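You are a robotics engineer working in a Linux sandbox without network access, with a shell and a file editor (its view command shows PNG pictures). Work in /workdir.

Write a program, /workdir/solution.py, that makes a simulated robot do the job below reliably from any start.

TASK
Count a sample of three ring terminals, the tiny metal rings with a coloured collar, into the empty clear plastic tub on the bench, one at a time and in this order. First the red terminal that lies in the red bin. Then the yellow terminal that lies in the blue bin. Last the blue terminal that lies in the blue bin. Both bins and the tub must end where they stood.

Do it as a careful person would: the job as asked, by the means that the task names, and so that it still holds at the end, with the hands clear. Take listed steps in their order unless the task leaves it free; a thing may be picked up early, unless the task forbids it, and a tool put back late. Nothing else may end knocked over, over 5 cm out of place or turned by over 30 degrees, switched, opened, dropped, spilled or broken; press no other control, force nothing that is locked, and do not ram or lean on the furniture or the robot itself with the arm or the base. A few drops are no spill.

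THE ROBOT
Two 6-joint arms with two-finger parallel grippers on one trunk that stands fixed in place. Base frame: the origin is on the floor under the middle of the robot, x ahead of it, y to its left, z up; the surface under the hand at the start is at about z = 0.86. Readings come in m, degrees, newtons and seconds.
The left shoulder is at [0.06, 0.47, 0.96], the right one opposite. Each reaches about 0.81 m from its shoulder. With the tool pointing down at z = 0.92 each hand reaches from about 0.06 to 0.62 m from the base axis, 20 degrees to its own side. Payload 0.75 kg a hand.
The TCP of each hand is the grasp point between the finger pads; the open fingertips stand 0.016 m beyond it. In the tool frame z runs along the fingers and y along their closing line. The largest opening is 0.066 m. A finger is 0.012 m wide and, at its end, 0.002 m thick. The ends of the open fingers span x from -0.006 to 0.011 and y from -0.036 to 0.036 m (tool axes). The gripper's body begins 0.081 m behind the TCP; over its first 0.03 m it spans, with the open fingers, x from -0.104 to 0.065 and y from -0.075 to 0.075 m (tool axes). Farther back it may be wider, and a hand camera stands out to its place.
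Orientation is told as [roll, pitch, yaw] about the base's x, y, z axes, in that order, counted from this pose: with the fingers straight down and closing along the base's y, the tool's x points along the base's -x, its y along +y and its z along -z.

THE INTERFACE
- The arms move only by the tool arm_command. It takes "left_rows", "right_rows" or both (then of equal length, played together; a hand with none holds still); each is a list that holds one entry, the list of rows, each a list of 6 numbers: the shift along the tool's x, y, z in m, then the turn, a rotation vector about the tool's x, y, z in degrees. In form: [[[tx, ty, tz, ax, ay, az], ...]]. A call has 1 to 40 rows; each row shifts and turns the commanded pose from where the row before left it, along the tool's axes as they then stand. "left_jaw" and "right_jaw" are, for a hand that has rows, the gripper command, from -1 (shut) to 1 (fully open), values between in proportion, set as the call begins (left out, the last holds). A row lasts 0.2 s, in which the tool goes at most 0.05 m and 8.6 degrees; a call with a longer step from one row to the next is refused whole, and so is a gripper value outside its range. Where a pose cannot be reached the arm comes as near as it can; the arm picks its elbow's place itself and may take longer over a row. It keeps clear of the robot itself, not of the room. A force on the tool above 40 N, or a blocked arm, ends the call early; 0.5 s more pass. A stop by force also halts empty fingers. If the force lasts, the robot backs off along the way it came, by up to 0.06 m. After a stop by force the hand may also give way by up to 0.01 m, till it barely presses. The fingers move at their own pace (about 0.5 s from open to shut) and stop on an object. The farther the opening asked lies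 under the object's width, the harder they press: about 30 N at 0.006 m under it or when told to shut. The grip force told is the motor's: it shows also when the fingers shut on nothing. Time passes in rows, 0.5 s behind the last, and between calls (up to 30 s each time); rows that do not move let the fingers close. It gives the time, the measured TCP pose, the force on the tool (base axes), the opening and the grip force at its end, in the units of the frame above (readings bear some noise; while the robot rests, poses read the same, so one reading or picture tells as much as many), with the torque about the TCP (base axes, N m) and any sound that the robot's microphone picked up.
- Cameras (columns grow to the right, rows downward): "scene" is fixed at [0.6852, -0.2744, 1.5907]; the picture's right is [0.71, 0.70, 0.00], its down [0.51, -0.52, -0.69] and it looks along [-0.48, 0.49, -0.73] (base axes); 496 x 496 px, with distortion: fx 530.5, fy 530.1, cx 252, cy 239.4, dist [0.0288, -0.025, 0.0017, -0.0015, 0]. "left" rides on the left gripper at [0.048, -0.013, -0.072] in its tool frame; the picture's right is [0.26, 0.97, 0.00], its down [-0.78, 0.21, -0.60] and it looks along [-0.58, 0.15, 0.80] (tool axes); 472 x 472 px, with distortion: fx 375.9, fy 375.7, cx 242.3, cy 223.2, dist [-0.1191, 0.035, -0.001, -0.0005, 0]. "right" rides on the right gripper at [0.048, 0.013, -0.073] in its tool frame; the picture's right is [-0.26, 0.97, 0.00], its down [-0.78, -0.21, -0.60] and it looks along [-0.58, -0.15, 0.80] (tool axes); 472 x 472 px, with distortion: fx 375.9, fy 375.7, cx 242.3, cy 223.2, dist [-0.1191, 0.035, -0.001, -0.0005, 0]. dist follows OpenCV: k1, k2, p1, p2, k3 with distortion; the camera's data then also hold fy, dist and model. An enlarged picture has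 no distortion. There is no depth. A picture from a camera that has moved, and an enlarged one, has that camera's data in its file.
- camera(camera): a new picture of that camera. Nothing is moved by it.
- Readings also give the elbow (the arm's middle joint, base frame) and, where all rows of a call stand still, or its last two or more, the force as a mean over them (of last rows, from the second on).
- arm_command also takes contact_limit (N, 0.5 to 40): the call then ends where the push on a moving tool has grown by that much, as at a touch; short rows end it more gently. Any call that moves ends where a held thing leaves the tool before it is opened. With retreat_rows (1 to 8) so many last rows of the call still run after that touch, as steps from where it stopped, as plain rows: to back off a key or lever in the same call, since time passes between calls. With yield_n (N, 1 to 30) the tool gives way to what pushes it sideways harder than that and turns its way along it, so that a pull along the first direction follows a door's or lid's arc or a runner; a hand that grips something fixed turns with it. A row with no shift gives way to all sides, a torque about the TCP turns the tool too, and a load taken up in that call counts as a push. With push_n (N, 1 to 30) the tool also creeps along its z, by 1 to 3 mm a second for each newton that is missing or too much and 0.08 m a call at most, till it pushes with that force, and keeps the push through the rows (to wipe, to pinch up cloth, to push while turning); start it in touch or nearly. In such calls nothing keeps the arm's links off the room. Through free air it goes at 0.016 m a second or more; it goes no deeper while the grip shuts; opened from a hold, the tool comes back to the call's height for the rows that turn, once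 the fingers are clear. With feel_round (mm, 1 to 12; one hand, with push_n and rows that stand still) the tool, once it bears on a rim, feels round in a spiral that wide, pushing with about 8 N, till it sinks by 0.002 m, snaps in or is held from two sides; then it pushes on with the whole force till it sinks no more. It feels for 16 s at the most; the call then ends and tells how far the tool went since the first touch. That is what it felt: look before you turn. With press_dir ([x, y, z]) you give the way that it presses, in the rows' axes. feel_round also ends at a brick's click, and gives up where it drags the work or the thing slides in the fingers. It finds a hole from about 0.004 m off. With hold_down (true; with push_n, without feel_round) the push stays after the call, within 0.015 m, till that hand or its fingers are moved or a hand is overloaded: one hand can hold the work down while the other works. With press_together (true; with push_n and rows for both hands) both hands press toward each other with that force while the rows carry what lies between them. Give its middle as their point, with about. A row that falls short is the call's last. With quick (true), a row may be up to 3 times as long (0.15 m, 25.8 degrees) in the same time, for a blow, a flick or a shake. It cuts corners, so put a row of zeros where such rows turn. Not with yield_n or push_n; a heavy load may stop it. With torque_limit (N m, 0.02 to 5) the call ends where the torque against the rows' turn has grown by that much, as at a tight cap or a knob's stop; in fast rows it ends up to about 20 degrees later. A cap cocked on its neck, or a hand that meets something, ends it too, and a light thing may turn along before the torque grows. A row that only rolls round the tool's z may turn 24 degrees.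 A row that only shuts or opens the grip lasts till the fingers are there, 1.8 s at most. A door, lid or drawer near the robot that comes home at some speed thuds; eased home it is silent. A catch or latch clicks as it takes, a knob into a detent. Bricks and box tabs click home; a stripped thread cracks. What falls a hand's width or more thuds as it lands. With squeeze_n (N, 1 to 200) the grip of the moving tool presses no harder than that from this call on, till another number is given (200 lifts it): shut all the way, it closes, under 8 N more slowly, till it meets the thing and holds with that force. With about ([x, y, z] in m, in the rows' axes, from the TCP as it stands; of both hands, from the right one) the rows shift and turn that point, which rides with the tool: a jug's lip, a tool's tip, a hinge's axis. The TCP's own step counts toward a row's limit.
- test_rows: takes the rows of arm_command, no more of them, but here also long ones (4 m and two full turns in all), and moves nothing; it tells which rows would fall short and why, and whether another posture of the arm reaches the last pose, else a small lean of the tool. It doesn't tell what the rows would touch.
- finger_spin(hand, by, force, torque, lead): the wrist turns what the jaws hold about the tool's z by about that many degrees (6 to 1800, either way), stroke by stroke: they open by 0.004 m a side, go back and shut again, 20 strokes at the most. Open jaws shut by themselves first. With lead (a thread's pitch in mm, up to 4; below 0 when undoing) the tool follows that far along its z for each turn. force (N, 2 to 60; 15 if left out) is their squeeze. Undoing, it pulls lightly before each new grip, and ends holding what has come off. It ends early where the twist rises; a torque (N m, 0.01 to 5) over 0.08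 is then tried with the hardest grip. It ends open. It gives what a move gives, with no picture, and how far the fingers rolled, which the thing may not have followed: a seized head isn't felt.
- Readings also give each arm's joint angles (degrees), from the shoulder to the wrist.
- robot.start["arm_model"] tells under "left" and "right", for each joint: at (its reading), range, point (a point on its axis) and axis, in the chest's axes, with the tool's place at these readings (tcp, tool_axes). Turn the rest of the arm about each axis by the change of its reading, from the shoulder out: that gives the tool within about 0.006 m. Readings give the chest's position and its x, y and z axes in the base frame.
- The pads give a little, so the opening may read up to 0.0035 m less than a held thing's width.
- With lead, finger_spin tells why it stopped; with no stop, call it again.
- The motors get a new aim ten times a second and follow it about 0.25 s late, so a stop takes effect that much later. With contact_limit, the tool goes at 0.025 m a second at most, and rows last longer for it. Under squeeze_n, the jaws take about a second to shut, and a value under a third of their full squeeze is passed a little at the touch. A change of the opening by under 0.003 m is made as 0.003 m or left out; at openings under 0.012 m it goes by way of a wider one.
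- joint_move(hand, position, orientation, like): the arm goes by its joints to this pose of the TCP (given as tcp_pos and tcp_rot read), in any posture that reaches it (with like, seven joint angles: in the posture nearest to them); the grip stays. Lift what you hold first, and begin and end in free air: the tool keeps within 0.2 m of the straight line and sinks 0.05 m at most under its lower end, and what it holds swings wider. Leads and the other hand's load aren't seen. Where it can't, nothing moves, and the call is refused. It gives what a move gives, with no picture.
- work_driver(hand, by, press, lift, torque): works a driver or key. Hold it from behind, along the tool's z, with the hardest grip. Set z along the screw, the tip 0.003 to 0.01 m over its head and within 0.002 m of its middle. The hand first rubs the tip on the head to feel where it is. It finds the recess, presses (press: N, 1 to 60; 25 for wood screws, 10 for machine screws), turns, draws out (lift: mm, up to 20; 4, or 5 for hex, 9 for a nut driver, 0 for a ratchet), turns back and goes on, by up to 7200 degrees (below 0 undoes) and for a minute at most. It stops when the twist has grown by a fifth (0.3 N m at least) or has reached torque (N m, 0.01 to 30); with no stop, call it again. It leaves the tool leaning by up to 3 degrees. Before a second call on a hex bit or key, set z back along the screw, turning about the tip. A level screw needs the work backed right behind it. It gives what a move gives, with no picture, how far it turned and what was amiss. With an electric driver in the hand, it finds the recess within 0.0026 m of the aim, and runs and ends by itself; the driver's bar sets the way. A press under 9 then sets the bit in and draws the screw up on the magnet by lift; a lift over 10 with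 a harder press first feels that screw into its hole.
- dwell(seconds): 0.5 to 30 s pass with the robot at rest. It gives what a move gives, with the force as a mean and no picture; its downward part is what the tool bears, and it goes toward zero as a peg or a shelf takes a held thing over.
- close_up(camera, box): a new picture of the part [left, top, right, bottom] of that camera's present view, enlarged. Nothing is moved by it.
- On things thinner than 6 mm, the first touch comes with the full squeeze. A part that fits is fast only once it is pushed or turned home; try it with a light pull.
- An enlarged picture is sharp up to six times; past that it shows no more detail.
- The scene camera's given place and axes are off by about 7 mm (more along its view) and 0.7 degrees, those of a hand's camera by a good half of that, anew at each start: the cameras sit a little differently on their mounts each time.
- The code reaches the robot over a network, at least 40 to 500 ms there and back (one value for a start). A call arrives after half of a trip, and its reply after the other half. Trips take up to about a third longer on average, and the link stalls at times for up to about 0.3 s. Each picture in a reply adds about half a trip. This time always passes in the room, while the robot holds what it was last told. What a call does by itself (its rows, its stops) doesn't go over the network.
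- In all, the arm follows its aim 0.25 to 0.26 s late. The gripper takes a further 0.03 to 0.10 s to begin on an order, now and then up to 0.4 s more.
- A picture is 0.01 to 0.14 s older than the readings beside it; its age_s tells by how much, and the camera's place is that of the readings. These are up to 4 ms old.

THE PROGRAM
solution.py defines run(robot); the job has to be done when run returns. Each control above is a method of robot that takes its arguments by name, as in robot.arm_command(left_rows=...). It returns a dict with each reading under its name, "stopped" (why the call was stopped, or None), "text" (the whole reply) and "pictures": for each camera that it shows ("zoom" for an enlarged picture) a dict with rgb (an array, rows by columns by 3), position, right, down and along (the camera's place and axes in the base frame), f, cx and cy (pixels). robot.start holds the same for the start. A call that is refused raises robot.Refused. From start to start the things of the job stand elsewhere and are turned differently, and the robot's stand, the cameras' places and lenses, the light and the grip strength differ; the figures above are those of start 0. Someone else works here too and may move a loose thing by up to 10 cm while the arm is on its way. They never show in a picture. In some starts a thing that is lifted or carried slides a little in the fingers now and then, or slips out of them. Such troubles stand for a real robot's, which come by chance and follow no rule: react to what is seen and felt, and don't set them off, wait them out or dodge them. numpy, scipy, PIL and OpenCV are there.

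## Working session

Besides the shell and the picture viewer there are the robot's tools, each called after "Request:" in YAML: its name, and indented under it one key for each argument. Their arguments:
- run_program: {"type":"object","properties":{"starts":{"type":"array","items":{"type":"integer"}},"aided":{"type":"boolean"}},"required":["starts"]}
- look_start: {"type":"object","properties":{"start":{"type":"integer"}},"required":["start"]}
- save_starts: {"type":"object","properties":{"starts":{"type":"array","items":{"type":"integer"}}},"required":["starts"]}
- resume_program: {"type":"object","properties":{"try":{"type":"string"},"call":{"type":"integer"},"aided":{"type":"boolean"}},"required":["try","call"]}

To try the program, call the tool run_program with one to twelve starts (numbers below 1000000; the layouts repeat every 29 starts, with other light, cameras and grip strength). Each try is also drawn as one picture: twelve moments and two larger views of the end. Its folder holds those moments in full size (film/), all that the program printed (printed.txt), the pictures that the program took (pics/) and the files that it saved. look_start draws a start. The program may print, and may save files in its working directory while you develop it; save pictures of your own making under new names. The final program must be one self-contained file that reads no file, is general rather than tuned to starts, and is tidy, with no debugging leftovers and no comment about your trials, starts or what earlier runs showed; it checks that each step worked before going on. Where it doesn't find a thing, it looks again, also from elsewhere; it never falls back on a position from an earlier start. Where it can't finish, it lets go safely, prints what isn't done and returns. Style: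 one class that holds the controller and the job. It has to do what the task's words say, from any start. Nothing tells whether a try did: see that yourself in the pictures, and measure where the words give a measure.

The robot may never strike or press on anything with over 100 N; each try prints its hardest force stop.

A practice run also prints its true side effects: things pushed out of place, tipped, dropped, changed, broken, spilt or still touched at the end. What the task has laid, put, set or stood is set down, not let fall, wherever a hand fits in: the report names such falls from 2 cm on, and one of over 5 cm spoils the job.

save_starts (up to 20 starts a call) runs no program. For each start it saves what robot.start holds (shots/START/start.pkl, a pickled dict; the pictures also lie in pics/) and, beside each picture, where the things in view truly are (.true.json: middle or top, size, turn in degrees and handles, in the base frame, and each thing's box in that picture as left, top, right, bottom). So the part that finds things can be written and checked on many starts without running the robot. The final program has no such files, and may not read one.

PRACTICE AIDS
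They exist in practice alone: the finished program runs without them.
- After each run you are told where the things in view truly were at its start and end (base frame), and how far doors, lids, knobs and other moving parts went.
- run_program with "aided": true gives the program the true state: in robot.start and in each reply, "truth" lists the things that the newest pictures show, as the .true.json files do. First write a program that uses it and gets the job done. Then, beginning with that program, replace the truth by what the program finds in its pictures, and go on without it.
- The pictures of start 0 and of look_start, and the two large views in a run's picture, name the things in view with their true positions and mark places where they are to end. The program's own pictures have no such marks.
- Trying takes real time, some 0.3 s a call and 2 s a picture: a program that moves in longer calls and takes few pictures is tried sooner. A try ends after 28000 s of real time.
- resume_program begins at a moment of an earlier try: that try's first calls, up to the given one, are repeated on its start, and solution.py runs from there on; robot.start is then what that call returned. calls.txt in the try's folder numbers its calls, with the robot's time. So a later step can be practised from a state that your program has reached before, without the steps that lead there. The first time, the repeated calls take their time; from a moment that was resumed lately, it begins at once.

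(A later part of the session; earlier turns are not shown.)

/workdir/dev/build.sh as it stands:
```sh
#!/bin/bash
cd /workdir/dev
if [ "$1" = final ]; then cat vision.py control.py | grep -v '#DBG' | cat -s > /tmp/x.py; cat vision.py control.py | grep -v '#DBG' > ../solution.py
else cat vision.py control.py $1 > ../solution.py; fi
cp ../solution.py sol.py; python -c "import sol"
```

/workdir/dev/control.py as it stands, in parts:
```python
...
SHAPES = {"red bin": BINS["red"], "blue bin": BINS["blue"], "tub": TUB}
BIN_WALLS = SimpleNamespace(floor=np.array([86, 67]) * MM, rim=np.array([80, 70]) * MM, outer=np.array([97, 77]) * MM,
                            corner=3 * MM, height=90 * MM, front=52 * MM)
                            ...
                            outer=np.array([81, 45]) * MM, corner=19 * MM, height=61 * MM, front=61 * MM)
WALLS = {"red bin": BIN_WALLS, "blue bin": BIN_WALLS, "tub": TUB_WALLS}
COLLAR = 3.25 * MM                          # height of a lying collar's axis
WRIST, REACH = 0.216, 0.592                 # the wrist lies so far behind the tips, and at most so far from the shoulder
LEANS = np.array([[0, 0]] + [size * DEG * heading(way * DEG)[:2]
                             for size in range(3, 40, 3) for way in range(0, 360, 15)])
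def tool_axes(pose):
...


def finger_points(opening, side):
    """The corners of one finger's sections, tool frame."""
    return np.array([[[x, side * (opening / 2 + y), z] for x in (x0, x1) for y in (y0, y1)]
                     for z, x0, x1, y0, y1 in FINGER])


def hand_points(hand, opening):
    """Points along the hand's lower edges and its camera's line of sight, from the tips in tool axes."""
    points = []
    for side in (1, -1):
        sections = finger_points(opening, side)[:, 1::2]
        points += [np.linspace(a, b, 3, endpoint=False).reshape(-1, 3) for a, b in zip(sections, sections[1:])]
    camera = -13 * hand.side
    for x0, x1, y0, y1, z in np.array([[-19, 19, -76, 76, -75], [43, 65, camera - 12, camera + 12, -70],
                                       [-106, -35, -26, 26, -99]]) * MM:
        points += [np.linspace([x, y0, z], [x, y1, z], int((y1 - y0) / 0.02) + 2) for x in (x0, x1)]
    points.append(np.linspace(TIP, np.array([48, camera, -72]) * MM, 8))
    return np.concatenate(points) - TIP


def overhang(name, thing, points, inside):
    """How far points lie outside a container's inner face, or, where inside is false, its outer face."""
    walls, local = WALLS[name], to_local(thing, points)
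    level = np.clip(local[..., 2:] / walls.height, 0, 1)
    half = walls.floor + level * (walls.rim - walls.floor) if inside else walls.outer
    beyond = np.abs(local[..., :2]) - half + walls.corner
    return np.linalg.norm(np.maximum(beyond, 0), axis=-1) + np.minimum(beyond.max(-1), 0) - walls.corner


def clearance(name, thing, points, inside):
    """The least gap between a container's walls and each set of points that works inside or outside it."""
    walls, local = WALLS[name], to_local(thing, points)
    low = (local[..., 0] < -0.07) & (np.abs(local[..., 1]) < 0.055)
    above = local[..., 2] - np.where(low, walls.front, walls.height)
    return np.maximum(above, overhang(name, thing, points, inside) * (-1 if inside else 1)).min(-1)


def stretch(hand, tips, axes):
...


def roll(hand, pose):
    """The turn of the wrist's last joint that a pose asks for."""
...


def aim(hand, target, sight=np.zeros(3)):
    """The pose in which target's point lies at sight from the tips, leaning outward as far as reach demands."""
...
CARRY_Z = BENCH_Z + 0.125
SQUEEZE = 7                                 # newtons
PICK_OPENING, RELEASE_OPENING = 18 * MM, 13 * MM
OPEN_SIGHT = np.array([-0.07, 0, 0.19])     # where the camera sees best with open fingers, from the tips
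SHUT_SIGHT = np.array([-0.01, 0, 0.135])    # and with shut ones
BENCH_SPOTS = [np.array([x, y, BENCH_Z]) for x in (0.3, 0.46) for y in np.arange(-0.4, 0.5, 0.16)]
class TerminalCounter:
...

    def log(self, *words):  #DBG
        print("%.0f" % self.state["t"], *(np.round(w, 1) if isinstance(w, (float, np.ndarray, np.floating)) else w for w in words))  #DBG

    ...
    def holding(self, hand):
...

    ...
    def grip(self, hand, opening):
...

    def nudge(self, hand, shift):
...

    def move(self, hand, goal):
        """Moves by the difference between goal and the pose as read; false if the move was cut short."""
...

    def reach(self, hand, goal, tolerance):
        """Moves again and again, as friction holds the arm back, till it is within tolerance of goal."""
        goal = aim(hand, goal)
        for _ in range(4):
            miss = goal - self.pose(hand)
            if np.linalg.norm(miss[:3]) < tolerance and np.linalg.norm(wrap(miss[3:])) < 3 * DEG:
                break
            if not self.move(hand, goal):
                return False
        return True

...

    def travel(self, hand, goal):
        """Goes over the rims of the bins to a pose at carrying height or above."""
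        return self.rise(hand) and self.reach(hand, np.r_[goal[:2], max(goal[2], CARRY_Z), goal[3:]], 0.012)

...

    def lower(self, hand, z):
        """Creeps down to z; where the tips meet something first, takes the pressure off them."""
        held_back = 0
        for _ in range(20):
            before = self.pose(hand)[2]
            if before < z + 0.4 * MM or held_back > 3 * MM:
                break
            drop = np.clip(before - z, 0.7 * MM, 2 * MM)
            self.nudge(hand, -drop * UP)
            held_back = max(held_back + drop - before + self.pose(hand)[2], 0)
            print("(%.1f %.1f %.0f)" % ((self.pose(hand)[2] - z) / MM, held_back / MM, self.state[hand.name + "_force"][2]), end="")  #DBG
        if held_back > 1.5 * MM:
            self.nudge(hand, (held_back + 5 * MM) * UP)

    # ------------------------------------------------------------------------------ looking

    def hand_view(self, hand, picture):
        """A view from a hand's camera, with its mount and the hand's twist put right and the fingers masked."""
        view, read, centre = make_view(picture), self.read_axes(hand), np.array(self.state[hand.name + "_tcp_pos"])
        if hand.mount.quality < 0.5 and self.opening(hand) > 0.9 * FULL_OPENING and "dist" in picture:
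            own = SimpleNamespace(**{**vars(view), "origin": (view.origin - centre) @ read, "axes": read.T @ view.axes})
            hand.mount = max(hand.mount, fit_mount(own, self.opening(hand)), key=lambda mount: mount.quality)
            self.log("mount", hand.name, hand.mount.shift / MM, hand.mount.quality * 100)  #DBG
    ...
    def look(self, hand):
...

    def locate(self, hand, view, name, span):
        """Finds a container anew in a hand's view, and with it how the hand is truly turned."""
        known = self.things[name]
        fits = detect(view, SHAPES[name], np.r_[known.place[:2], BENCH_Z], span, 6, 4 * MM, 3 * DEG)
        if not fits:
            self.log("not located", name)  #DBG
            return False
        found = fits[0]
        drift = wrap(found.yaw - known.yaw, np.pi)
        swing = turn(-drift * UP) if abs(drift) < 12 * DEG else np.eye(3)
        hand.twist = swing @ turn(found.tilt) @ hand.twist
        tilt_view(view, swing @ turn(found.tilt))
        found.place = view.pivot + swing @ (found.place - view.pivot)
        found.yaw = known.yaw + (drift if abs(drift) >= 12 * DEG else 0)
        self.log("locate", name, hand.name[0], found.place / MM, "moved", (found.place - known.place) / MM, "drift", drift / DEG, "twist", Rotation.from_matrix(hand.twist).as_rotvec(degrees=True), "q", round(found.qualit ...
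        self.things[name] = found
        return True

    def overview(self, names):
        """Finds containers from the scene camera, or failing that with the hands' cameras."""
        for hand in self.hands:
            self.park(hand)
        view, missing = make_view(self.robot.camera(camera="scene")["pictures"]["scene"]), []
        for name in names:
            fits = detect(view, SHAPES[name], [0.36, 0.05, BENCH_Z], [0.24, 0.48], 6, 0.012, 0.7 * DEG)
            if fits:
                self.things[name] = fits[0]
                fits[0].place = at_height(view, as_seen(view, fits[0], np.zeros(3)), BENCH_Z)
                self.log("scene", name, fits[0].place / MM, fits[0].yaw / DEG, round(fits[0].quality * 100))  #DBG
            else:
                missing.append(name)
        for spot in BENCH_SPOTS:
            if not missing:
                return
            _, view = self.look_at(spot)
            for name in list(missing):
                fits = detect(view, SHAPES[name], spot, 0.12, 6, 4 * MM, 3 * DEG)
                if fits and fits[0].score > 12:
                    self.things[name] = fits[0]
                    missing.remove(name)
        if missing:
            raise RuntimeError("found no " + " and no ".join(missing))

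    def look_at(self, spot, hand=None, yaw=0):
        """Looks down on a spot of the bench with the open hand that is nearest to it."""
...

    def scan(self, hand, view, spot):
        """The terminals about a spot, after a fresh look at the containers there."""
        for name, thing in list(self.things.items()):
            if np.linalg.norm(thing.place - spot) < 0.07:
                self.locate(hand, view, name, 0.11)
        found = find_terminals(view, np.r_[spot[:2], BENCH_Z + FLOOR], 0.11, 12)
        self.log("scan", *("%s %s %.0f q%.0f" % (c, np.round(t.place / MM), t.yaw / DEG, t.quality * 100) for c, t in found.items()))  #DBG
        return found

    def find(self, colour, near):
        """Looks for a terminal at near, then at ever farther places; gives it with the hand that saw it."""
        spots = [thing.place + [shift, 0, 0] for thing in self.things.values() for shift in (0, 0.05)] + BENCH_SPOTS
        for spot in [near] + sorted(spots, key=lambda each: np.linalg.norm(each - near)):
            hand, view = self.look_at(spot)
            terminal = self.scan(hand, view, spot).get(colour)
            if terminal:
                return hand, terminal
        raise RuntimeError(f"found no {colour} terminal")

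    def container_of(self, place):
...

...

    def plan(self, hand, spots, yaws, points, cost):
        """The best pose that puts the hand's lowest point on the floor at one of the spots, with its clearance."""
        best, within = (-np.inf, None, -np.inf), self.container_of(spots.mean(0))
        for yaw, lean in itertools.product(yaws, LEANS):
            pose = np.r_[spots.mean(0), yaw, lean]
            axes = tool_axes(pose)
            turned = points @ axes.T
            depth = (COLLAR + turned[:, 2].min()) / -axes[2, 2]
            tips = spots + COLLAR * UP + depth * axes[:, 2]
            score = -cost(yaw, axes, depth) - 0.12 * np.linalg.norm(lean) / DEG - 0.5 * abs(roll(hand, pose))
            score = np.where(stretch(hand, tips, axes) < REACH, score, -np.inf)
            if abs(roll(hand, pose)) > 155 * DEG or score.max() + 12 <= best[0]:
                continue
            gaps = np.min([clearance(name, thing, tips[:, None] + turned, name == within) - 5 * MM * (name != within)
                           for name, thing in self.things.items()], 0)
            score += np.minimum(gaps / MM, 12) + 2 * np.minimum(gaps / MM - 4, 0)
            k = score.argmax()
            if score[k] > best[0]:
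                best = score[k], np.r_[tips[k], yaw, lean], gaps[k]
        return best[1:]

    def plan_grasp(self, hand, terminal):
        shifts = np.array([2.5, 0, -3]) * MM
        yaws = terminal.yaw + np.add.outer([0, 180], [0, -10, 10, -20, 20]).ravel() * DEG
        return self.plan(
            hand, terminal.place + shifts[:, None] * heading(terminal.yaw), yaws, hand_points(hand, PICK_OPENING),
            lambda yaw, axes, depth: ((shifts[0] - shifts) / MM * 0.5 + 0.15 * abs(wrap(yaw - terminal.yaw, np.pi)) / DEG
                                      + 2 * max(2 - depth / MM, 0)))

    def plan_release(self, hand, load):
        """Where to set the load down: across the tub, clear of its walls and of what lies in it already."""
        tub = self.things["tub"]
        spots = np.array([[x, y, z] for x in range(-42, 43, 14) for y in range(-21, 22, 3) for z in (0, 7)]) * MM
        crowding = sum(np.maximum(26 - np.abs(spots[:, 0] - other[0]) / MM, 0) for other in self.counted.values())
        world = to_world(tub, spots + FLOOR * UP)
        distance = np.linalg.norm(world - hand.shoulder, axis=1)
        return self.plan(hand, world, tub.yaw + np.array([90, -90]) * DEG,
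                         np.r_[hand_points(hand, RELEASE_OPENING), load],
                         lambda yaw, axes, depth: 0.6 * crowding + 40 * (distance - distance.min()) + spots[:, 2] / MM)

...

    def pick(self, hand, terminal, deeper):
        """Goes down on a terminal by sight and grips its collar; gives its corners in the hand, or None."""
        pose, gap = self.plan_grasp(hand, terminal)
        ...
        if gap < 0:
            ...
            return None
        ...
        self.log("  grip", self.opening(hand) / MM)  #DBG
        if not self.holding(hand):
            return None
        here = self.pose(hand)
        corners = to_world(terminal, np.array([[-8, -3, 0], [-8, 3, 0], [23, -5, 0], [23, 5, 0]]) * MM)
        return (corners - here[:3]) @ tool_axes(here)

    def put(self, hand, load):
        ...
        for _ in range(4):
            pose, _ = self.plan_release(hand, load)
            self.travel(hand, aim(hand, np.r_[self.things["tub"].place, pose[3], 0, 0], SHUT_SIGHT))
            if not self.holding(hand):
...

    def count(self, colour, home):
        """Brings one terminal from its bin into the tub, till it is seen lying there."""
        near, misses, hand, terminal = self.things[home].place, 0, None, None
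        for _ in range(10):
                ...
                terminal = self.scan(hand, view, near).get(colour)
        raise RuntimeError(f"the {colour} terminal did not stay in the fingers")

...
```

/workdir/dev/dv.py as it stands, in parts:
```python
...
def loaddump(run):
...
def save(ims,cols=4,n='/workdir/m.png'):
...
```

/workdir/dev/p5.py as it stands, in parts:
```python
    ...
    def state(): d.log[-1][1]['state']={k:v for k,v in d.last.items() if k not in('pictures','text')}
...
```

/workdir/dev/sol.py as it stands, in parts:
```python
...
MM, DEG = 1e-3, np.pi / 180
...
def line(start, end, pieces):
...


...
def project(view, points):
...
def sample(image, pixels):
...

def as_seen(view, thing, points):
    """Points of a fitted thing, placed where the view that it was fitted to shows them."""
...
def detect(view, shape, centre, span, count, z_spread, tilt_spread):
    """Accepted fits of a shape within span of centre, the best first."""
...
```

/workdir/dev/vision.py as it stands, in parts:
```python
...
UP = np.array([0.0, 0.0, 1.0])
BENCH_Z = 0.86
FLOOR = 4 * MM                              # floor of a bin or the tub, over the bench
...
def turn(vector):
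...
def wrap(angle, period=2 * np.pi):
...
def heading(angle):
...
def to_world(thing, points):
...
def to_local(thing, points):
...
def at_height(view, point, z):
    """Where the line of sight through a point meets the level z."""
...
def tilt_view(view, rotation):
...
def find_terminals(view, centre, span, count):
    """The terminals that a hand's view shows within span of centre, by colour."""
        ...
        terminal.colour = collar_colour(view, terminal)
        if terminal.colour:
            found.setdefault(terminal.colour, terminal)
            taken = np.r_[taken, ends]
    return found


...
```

View /workdir/m.png

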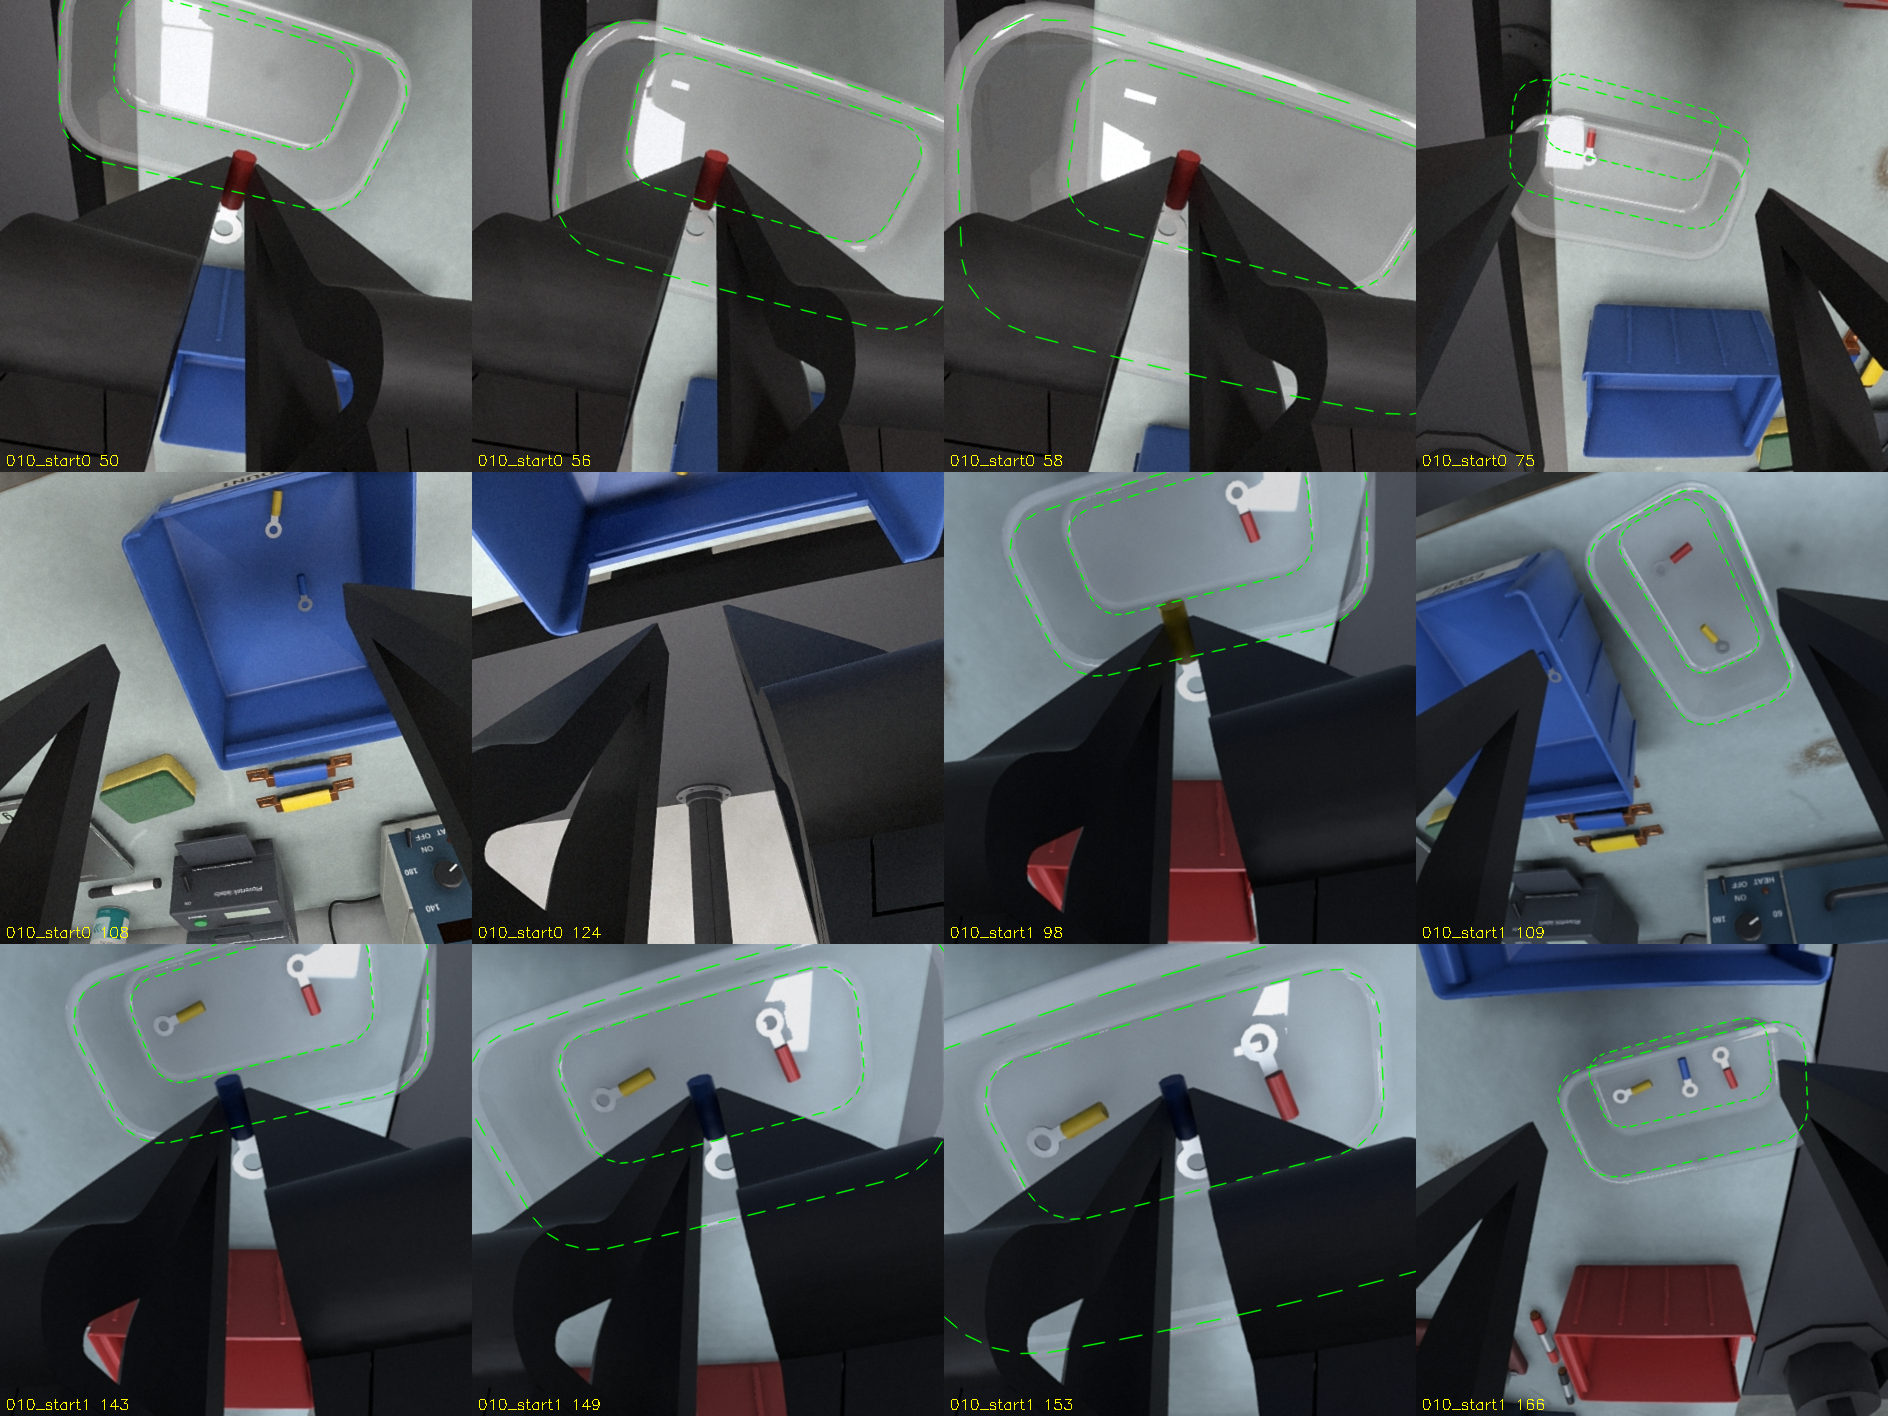

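```bash
cd /workdir/dev; cat > t4.py <<'E'
from dv import *
ims=[]
for run,t,name in(('010_start0',142,'blue bin'),('010_start0',124,'blue bin')):
    L=loaddump(run); d=min(L,key=lambda d:abs(d.t-t)); v=d.v
    f=detect(v,SHAPES[name],d.things[name].place,0.03,3,4*MM,3*DEG)
    if not f: print('none'); continue
    f=f[0]
    for z in(4,50,90):
        g=np.stack([*np.meshgrid(np.arange(-105,105,1/3),np.arange(-90,90,1/3)),np.full((540,630),z)],-1)*MM
        im=sample(v.raw,project(v,as_seen(v,f,g))); im=np.clip(im*1.5,0,255).astype(np.uint8)
        for x in range(-100,101,10): cv2.line(im,((x+105)*3,262),((x+105)*3,278 if x%50 else 290),(255,255,0))
        for y in range(-80,81,10): cv2.line(im,(307,(y+90)*3),(323 if y%50 else 335,(y+90)*3),(255,255,0))
        ims.append(im)
save(ims[:3],3)
E
python t4.py
```

```text
none
```

View /workdir/m.png

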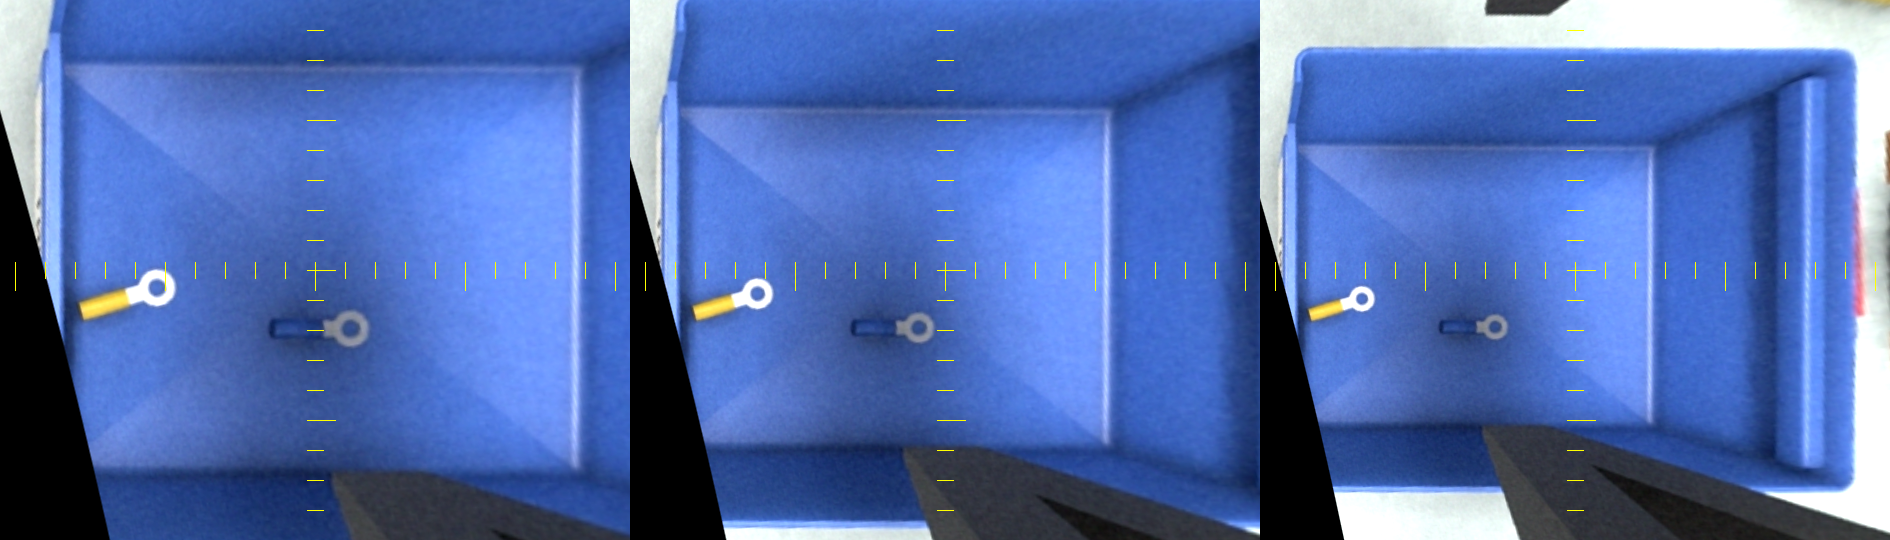

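```bash
cd /workdir/dev; python - <<'E'
s=open('control.py').read()
def rep(a,b,n=1):
    global s
    assert a in s,a
    s=s.replace(a,b) if n==0 else s.replace(a,b,n)
def between(a,b,new):
    global s
    i=s.index(a); j=s.index(b,i); s=s[:i]+new+s[j:]
between('BIN_WALLS =','WALLS = {"red','''BIN_WALLS = SimpleNamespace(floor=np.array([85, 67]) * MM, rim=np.array([86, 71]) * MM, outer=np.array([97, 77]) * MM,
                            offset=-2.5 * MM, corner=3 * MM, height=90 * MM, front=52 * MM)
TUB_WALLS = SimpleNamespace(floor=np.array([67, 31.5]) * MM, rim=np.array([75.5, 39.5]) * MM,
                            outer=np.array([81, 45]) * MM, offset=0, corner=19 * MM, height=61 * MM, front=61 * MM)
''')
rep("beyond = np.abs(local[..., :2]) - half + walls.corner","beyond = np.abs(local[..., :2] - [walls.offset, 0]) - half + walls.corner")
rep("""    above = local[..., 2] - np.where(low, walls.front, walls.height)
    return np.maximum(above, overhang(name, thing, points, inside) * (-1 if inside else 1)).min(-1)""",
"""    above = local[..., 2] - np.where(low, walls.front, walls.height)
    return np.maximum(2.5 * above, overhang(name, thing, points, inside) * (-1 if inside else 1)).min(-1)""")
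rep('''    """The least gap between a container's walls and each set of points that works inside or outside it."""''',
'''    """The least gap between a container's walls and each set of points that works inside or outside it.

    Heights are surer than sideways places, so a gap over the rim counts for more.
    """''')
rep("""        points += [np.linspace([x, y0, z], [x, y1, z], int((y1 - y0) / 0.02) + 2) for x in (x0, x1)]
""","""        points += [np.linspace([x, y0, z], [x, y1, z], int((y1 - y0) / 0.02) + 2) for x in (x0, x1)]
        points.append(np.array([[x, y, z - back] for x in (x0, x1) for y in (y0, y1) for back in (0.015, 0.03, 0.05)]))
""")
rep('''def finger_points(''','''def backed_off(pose, distance):
    return np.r_[pose[:3] - distance * tool_axes(pose)[:, 2], pose[3:]]


def finger_points(''')
rep("SHUT_SIGHT = np.array([-0.01, 0, 0.135])    #","SHUT_SIGHT = np.array([-0.025, 0, 0.135])   #")
rep("PICK_OPENING, RELEASE_OPENING = 18 * MM, 13 * MM","WIDE, NARROW = 18 * MM, 13 * MM              # openings of the fingers round a collar")
between("    def reach(self","    def travel(",'''    def reach(self, hand, goal, tolerance, sinking=False):
        """Moves again and again, as friction holds the arm back, till it is within tolerance of goal.

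        A sinking hand never turns back up, since the arm would then lose its next steps down in the friction.
        """
        goal = aim(hand, goal)
        for _ in range(4):
            pose = self.pose(hand)
            goal[2] = min(goal[2], pose[2]) if sinking else goal[2]
            if np.linalg.norm((goal - pose)[:3]) < tolerance and np.linalg.norm(wrap(goal - pose)[3:]) < 3 * DEG:
                break
            if not self.move(hand, goal):
                return False
        return True

    def rise(self, hand):
        """Draws the hand back along its fingers to carrying height."""
        pose = self.pose(hand)
        height = CARRY_Z - pose[2]
        return height < 0.012 or self.reach(hand, backed_off(pose, height / -tool_axes(pose)[2, 2]), 0.012)

''')
between("    def lower(self","    # ------------------------------------------------------------------------------ looking",'''    def lower(self, hand, goal):
        """Creeps down to goal; true if the tips have come to bear on something before it."""
        held_back, friction = 0, max(self.state[hand.name + "_force"][2], 5)
        for _ in range(30):
            miss = goal - self.pose(hand)[:3]
            if miss[2] > -0.5 * MM:
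                break
            step = np.clip(miss * [0.5, 0.5, 1] if held_back < MM else miss * UP, -2 * MM, 2 * MM)
            self.nudge(hand, step)
            held_back = max(held_back + miss[2] - step[2] + self.pose(hand)[2] - goal[2], 0)
            print("(%.1f %.1f %.0f)" % ((self.pose(hand)[2] - goal[2]) / MM, held_back / MM, self.state[hand.name + "_force"][2]), end="")  #DBG
            if held_back > 0.022 or (held_back > 2 * MM and self.state[hand.name + "_force"][2] > friction + 4):
                return True
        return False

''')
between("    def locate(self","    def overview(",'''    def locate(self, hand, view, name, span, tilt_spread):
        """Finds a container anew in a hand's view, and with it how the hand is truly turned."""
        known = self.things[name]
        fits = detect(view, SHAPES[name], np.r_[known.place[:2], BENCH_Z], span, 6, 4 * MM, tilt_spread)
        if not fits or fits[0].score < 8:
            self.log("not located", name, [round(f.score) for f in fits])  #DBG
            return False
        found = fits[0]
        drift = wrap(found.yaw - known.yaw, np.pi)
        turned = drift if abs(drift) > 12 * DEG else 0
        swing = turn((turned - drift) * UP)
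        hand.twist = swing @ turn(found.tilt) @ hand.twist
        tilt_view(view, swing @ turn(found.tilt))
        self.things[name] = SimpleNamespace(place=view.pivot + swing @ (found.place - view.pivot),
                                            yaw=known.yaw + turned, seer=hand)
        self.log("locate", name, hand.name[0], self.things[name].place / MM, "moved", (self.things[name].place - known.place) / MM, "drift", drift / DEG, "twist", Rotation.from_matrix(hand.twist).as_rotvec(degrees=True), "q", round(found.quality * 100), found.seen)  #DBG
        if np.linalg.norm(found.tilt) > 3 * DEG and tilt_spread > 2 * DEG:
            self.locate(hand, view, name, 0.03, 2 * DEG)
        return True

''')
rep("""                self.things[name] = fits[0]
                fits[0].place = at_height(view, as_seen(view, fits[0], np.zeros(3)), BENCH_Z)
                self.log("scene", name, fits[0].place / MM,""","""                place = at_height(view, as_seen(view, fits[0], np.zeros(3)), BENCH_Z)
                self.things[name] = SimpleNamespace(place=place, yaw=fits[0].yaw, seer=None)
                self.log("scene", name, place / MM,""")
rep("""                    self.things[name] = fits[0]
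""","""                    self.things[name] = SimpleNamespace(place=fits[0].place, yaw=fits[0].yaw, seer=None)
""")
between("    def scan(self","    def find(",'''    def scan(self, hand, view, spot):
        """The terminals about a spot, after a fresh look at the containers there."""
        distances = {name: np.linalg.norm((thing.place - spot)[:2]) for name, thing in self.things.items()}
        nearest = min(distances, key=distances.get)
        if distances[nearest] < 0.07:
            self.locate(hand, view, nearest, 0.11, 3 * DEG)
        found = find_terminals(view, np.r_[spot[:2], BENCH_Z + FLOOR], 0.11, 12)
        for terminal in found.values():
            name = self.container_of(terminal.place)
            terminal.place = at_height(view, terminal.place, self.things[name].place[2] + FLOOR if name else BENCH_Z)
        self.log("scan", *("%s %s %.0f q%.0f" % (c, np.round(t.place / MM), t.yaw / DEG, t.quality * 100) for c, t in found.items()))  #DBG
        return found

''')
between("    def plan(self","    def plan_release(",'''    def plan(self, hand, spots, yaws, points, cost):
        """The best pose that puts the hand's lowest point on the floor at one of the spots, with its clearance."""
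        best, within = (-np.inf, None, -np.inf), self.container_of(spots.mean(0))
        for lean, yaw in itertools.product(LEANS, yaws):
            pose = np.r_[spots.mean(0), yaw, lean]
            axes = tool_axes(pose)
            turned = points @ axes.T
            tips = spots + COLLAR * UP - (COLLAR + turned[:, 2].min()) * axes[:, 2] / axes[2, 2]
            score = -cost(yaw, axes) - 0.12 * np.linalg.norm(lean) / DEG - 0.5 * abs(roll(hand, pose))
            hopeful = (stretch(hand, tips, axes) < REACH) & (score + 10 > best[0])
            if abs(roll(hand, pose)) > 155 * DEG or not hopeful.any():
                continue
            tips = tips[hopeful]
            gaps = np.min([clearance(name, thing, tips[:, None] + turned, name == within)
                           - 8 * MM * (thing.seer is not hand and name != within)
                           for name, thing in self.things.items()], 0)
            score = score[hopeful] + np.minimum(gaps / MM, 10) + 2 * np.minimum(gaps / MM - 3, 0)
            k = score.argmax()
            if score[k] > best[0]:
                best = score[k], np.r_[tips[k], yaw, lean], gaps[k]
        return best[1:]

    def plan_grasp(self, hand, terminal, opening):
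        """How to grip a collar: square to it and near the neck, with both tips as low as the walls allow."""
        shifts = np.array([2.5, 5, 0, -3]) * MM
        yaws = terminal.yaw + np.add.outer([0, 180], [0, -10, 10, -20, 20]).ravel() * DEG
        return self.plan(
            hand, terminal.place + shifts[:, None] * heading(terminal.yaw), yaws, hand_points(hand, opening),
            lambda yaw, axes: (0.5 * np.abs(shifts - shifts[0]) / MM + 0.15 * abs(wrap(yaw - terminal.yaw, np.pi)) / DEG
                               + 100 * axes[2, 1] ** 2 + 10 * abs(axes[2, 1])))

''')
rep("hand_points(hand, RELEASE_OPENING)","hand_points(hand, NARROW)")
rep("lambda yaw, axes, depth: 0.6","lambda yaw, axes: 0.6")
between("    def pick(self","    def count(",'''    def pick(self, hand, terminal):
        """Goes down on a terminal by sight and grips its collar; gives its corners in the hand, or None."""
        for opening in (WIDE, NARROW):
            pose, gap = self.plan_grasp(hand, terminal, opening)
            level = pose is not None and abs(tool_axes(pose)[2, 1]) < np.sin(7 * DEG)
            if level and gap > 4 * MM:
                break
        self.log("grasp", to_local(self.things[self.container_of(terminal.place) or "tub"], pose[:3]) / MM, wrap(pose[3] - terminal.yaw) / DEG, pose[3:] / DEG, "gap", gap / MM, "open", opening / MM)  #DBG
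        if gap < -4 * MM:
            raise RuntimeError(f"no room for the fingers at the {terminal.colour} terminal")
        if not self.travel(hand, backed_off(pose, 0.125)):
            return None
        self.grip(hand, opening)
        for distance in np.array([110, 60, 28, 14]) * MM:
            if not self.reach(hand, backed_off(pose, distance), 1.5 * MM + 0.08 * distance, sinking=True):
                return None
            view = self.look(hand)
            seen = find_terminals(view, terminal.place, 6 * MM + 0.15 * distance, 4).get(terminal.colour)
            if not seen or abs(wrap(seen.yaw - terminal.yaw)) > 20 * DEG:
                self.log("lost sight at", distance / MM)  #DBG
                return None
            if distance > 0.05:
                seen.place = at_height(view, seen.place, terminal.place[2])
            self.log("  h", (self.pose(hand)[2] - pose[2]) / MM, "shift", (seen.place - terminal.place) / MM, wrap(seen.yaw - terminal.yaw) / DEG, "q", round(seen.quality * 100), seen.seen)  #DBG
            pose, terminal = pose + np.r_[seen.place - terminal.place, wrap(seen.yaw - terminal.yaw), 0, 0], seen
        self.move(hand, backed_off(pose, 5 * MM))
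        if self.lower(hand, pose[:3] - 6 * MM * UP) and level:
            self.nudge(hand, 8 * MM * UP)
        self.log("  at", (self.pose(hand) - pose)[:3] / MM, wrap(self.pose(hand) - pose)[3:] / DEG, end="")  #DBG
        self.grip(hand, 0)
        self.log("  grip", self.opening(hand) / MM)  #DBG
        if not self.holding(hand):
            self.grip(hand, opening)
            return None
        here = self.pose(hand)
        corners = to_world(terminal, np.array([[-8, -3, 0], [-8, 3, 0], [23, -5, 0], [23, 5, 0]]) * MM)
        return (corners - pose[:3]) @ tool_axes(here)

    def put(self, hand, load):
        """Carries what the hand holds into the tub and sets it down; false if it is lost on the way."""
        for _ in range(4):
            pose, _ = self.plan_release(hand, load)
            self.travel(hand, aim(hand, np.r_[self.things["tub"].place, pose[3], 0, 0], SHUT_SIGHT))
            if not self.holding(hand):
                return False
            if not self.locate(hand, self.look(hand), "tub", 0.11, 3 * DEG):
                self.overview(["tub"])
                continue
            pose, gap = self.plan_release(hand, load)
            self.log("release", to_local(self.things["tub"], pose[:3]) / MM, pose[3:] / DEG, "gap", gap / MM)  #DBG
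            if gap < -4 * MM:
                raise RuntimeError("no room for the hand in the tub")
            before = self.things["tub"].place
            if not (self.travel(hand, backed_off(pose, 0.125))
                    and self.reach(hand, backed_off(pose, 0.085), 6 * MM, sinking=True)
                    and self.locate(hand, self.look(hand), "tub", 0.012, 1.5 * DEG)):
                continue
            pose[:3] += self.things["tub"].place - before
            if all(self.reach(hand, backed_off(pose, distance), 3 * MM, sinking=True) for distance in (0.045, 0.012)):
                if self.lower(hand, pose[:3] + 2 * MM * UP):
                    self.nudge(hand, 8 * MM * UP)
                self.log("  at", (self.pose(hand) - pose)[:3] / MM, wrap(self.pose(hand) - pose)[3:] / DEG)  #DBG
                self.grip(hand, NARROW)
                return True
        raise RuntimeError("could not find the way into the tub")

''')
rep('''            pose, _ = self.plan_release(hand, load)
            self.travel(''','''            if not self.holding(hand):
                return False
            pose, _ = self.plan_release(hand, load)
            self.travel(''')
between("        near, misses, hand, terminal","        raise RuntimeError(f\"the {colour} terminal did",'''        near, hand, terminal = self.things[home].place, None, None
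        for _ in range(10):
            if not terminal:
                hand, terminal = self.find(colour, near)
            within = self.container_of(terminal.place)
            if within == "tub":
                self.counted[colour] = to_local(self.things["tub"], terminal.place)
                return
            near = self.things[within].place if within else terminal.place
            load, terminal = self.pick(hand, terminal), None
            if load is None:
                continue
            if self.put(hand, load):
                near = self.things["tub"].place
                _, view = self.look_at(near, hand, self.pose(hand)[3])
                terminal = self.scan(hand, view, near).get(colour)
            else:
                near = np.r_[self.pose(hand)[:2], BENCH_Z]
''')
rep('def log(self, *words):','def log(self, *words, end="\\n"):')
rep('for w in words))  #DBG','for w in words), end=end)  #DBG')
open('control.py','w').write(s)
v=open('vision.py').read()
v=v.replace("""        if terminal.colour:
            found""","""        if terminal.colour:
            terminal.place = as_seen(view, terminal, np.zeros(3))
            found""")
open('vision.py','w').write(v)
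E
./build.sh
```

```text
(no output)
```

Request:
run_program:
  starts: [0]

```text
start 0: the program ran to its end; ended at 224 s after 140 calls; force stops 0; side effects: none; picture: runs/011_start0/film.png
truly, at the start (base frame, m): ring terminal middle [0.37, 0.32, 0.867], turned -90.0 degrees; weighing tub middle [0.303, 0.108, 0.89], turned -7.0 degrees; ring terminal middle [0.37, -0.14, 0.867], turned -90.0 degrees; ring terminal middle [0.37, -0.1, 0.867], turned -90.0 degrees; blue COUNT bin middle [0.37, -0.12, 0.905], turned -90.0 degrees; red REJECTS bin middle [0.37, 0.32, 0.905], turned -90.0 degrees; sleeved busbar middle [0.535, -0.135, 0.869], turned -92.0 degrees; press lever middle [0.618, 0.394, 1.14], turned to -0.0 degrees (shut 0.0, open 70.0); sleeved busbar middle [0.587, -0.135, 0.869], turned -92.0 degrees; test splice middle [0.527, 0.4, 0.868], turned -89.0 degrees; sleeved busbar middle [0.639, -0.135, 0.869], turned -87.0 degrees; sponge middle [0.56, -0.31, 0.876]
truly, at the end (base frame, m): ring terminal middle [0.264, 0.1, 0.867], turned 168.0 degrees; weighing tub middle [0.287, 0.099, 0.89], turned -9.0 degrees; ring terminal middle [0.306, 0.113, 0.867], turned -12.0 degrees; ring terminal middle [0.331, 0.109, 0.867], turned -9.0 degrees; red REJECTS bin middle [0.369, 0.321, 0.905], turned -90.0 degrees; test splice middle [0.527, 0.55, 0.868], turned -94.0 degrees; test splice middle [0.527, 0.4, 0.868], turned -89.0 degrees; digital scale tare button middle [0.564, -0.555, 0.879], slid to -0.0 (shut 0.0, open 0.002); rubber stamp middle [0.57, -0.67, 0.899], turned -85.0 degrees; sponge middle [0.56, -0.31, 0.876]; digital scale middle [0.65, -0.5, 0.869], turned -90.0 degrees
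truly, parts that move: press lever turns from 0 (shut) to 70 (open) degrees: -0 at the start, -0 to -0 on the way, -0 at the end; press ram slides from 0 (shut) to 38 (open) mm: -0 at the start, -0 to -0 on the way, -0 at the end; oven tray slides from 0 (shut) to 165 (open) mm: 0 at the start, 0 to 0 on the way, 0 at the end; oven temperature dial turns from 0 (shut) to 240 (open) degrees: 0 at the start, 0 to 0 on the way, 0 at the end; oven switch turns from -25 (shut) to 25 (open) degrees: -25 at the start, -25 to -25 on the way, -25 at the end; digital scale tare button slides from 0 (shut) to 2 (open) mm: -0 at the start, -0 to -0 on the way, -0 at the end; printer switch turns from -25 (shut) to 25 (open) degrees: -25 at the start, -25 to -25 on the way, -25 at the end; print button slides from 0 (shut) to 3 (open) mm: -0 at the start, -0 to -0 on the way, -0 at the end
1  0.3 -0.1]
76 locate tub l [312.6 112.4 855.4] moved [-3.8  0.5 -1. ] drift 6.3 twist [-4.4  4.7  0.3] q 48 83
76 scan red [289. 121. 859.] -101 q68
87 mount right [-0.8  3.9 -3.1] 53.9
87 locate blue bin r [ 366.6 -125.3  859.8] moved [-22.1  -7.5  -0.2] drift 2.2 twist [ 1.3  3.4 -2.2] q 74 47
87 locate blue bin r [ 368.7 -125.   860. ] moved [2.1 0.3 0.2] drift -0.1 twist [ 1.4  2.8 -2. ] q 77 39
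87 scan yellow [ 360. -146.  864.] -1 q68 blue [ 361. -107.  864.] 2 q66
87 grasp [ -6.2 -21.1   4. ] 0.0 [-1.  0.  0.] gap 12.5 open 18.0
96   h 113.7 shift [1.6 1.4 0. ] 0.6 q 71 48
99   h 59.9 shift [1.3 1.5 0. ] 0.1 q 71 43
101   h 28.1 shift [ 0.4  1.  -0.1] 0.4 q 67 32
103   h 13.1 shift [0.4 0.2 0.2] 0.1 q 65 47
(9.6 0.3 6)(7.2 0.0 7)(6.2 1.0 12)(6.1 2.9 17)110   at [-0.2  0.4  0.2] [-0.2  0.1 -0.2]113   grip 6.4
121 locate tub r [301.7 109.1 859.2] moved [-11.   -3.3   3.8] drift -3.1 twist [3.9 2.5 1.1] q 49 67
121 release [-13.7  -8.8   8. ] [ 83.1  12.  -20.8] gap 1.7
127 locate tub r [304.2 110.1 856.9] moved [ 2.5  1.  -2.4] drift 0.9 twist [2.1 3.2 0.2] q 43 45
(4.8 2.0 2)(4.8 4.0 3)(4.2 5.4 2)(3.9 7.1 3)(3.5 8.7 7)(3.4 10.7 12)140   at [-0.2  2.4  5.6] [ 0.   0.7 -0.6]
149 locate tub r [292.4 104.1 860.3] moved [-11.8  -6.    3.5] drift -1.3 twist [3.2 2.5 1.5] q 42 77
149 scan red [271. 116. 864.] -99 q73 yellow [309. 114. 864.] 81 q55
155 locate blue bin r [ 370.5 -123.6  860.9] moved [1.8 1.4 0.9] drift 3.0 twist [ 1.8  2.1 -1.5] q 73 50
155 scan blue [ 363. -105.  865.] 2 q61
155 grasp [-5.1 18.2  4. ] 0.0 [2.2 0.  0. ] gap 12.5 open 18.0
166   h 113.2 shift [-0.8  2.1  0. ] -1.9 q 74 48
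168   h 61.7 shift [0.5 1.1 0. ] -0.3 q 71 45
170   h 27.1 shift [ 0.2  0.6 -0.1] 0.1 q 69 48
172   h 13.0 shift [-0.1  0.5  0.5] 0.3 q 71 48
(9.8 0.2 6)(9.0 1.4 6)(7.3 1.7 6)(5.5 1.9 7)(4.8 3.2 9)181   at [-2.  -3.  -1.3] [-0.1 -0.2  0.3]184   grip 6.4
192 locate tub r [293.8 104.  859.3] moved [ 1.5 -0.  -1. ] drift -2.0 twist [3.9 2.7 0.5] q 50 69
192 release [-41.7  -8.8   8. ] [ 83.1  12.  -20.8] gap 1.7
196 locate tub r [295.7 104.  858. ] moved [ 1.9 -0.1 -1.3] drift 0.3 twist [2.5 3.3 0.2] q 57 32
(2.5 2.0 -0)(2.4 3.9 1)(2.6 6.1 4)(2.4 7.9 8)(2.0 9.6 13)208   at [-1.2  1.6  4. ] [-0.1  0.5 -0.6]
217 locate tub r [283.8 100.5 861.4] moved [-11.9  -3.5   3.4] drift -2.7 twist [3.4 2.8 2.9] q 43 75
217 scan red [263. 112. 865.] -99 q72 blue [327. 108. 865.] 84 q63 yellow [301. 111. 865.] 82 q53
The red, the yellow and the blue terminal are in the tub.
```

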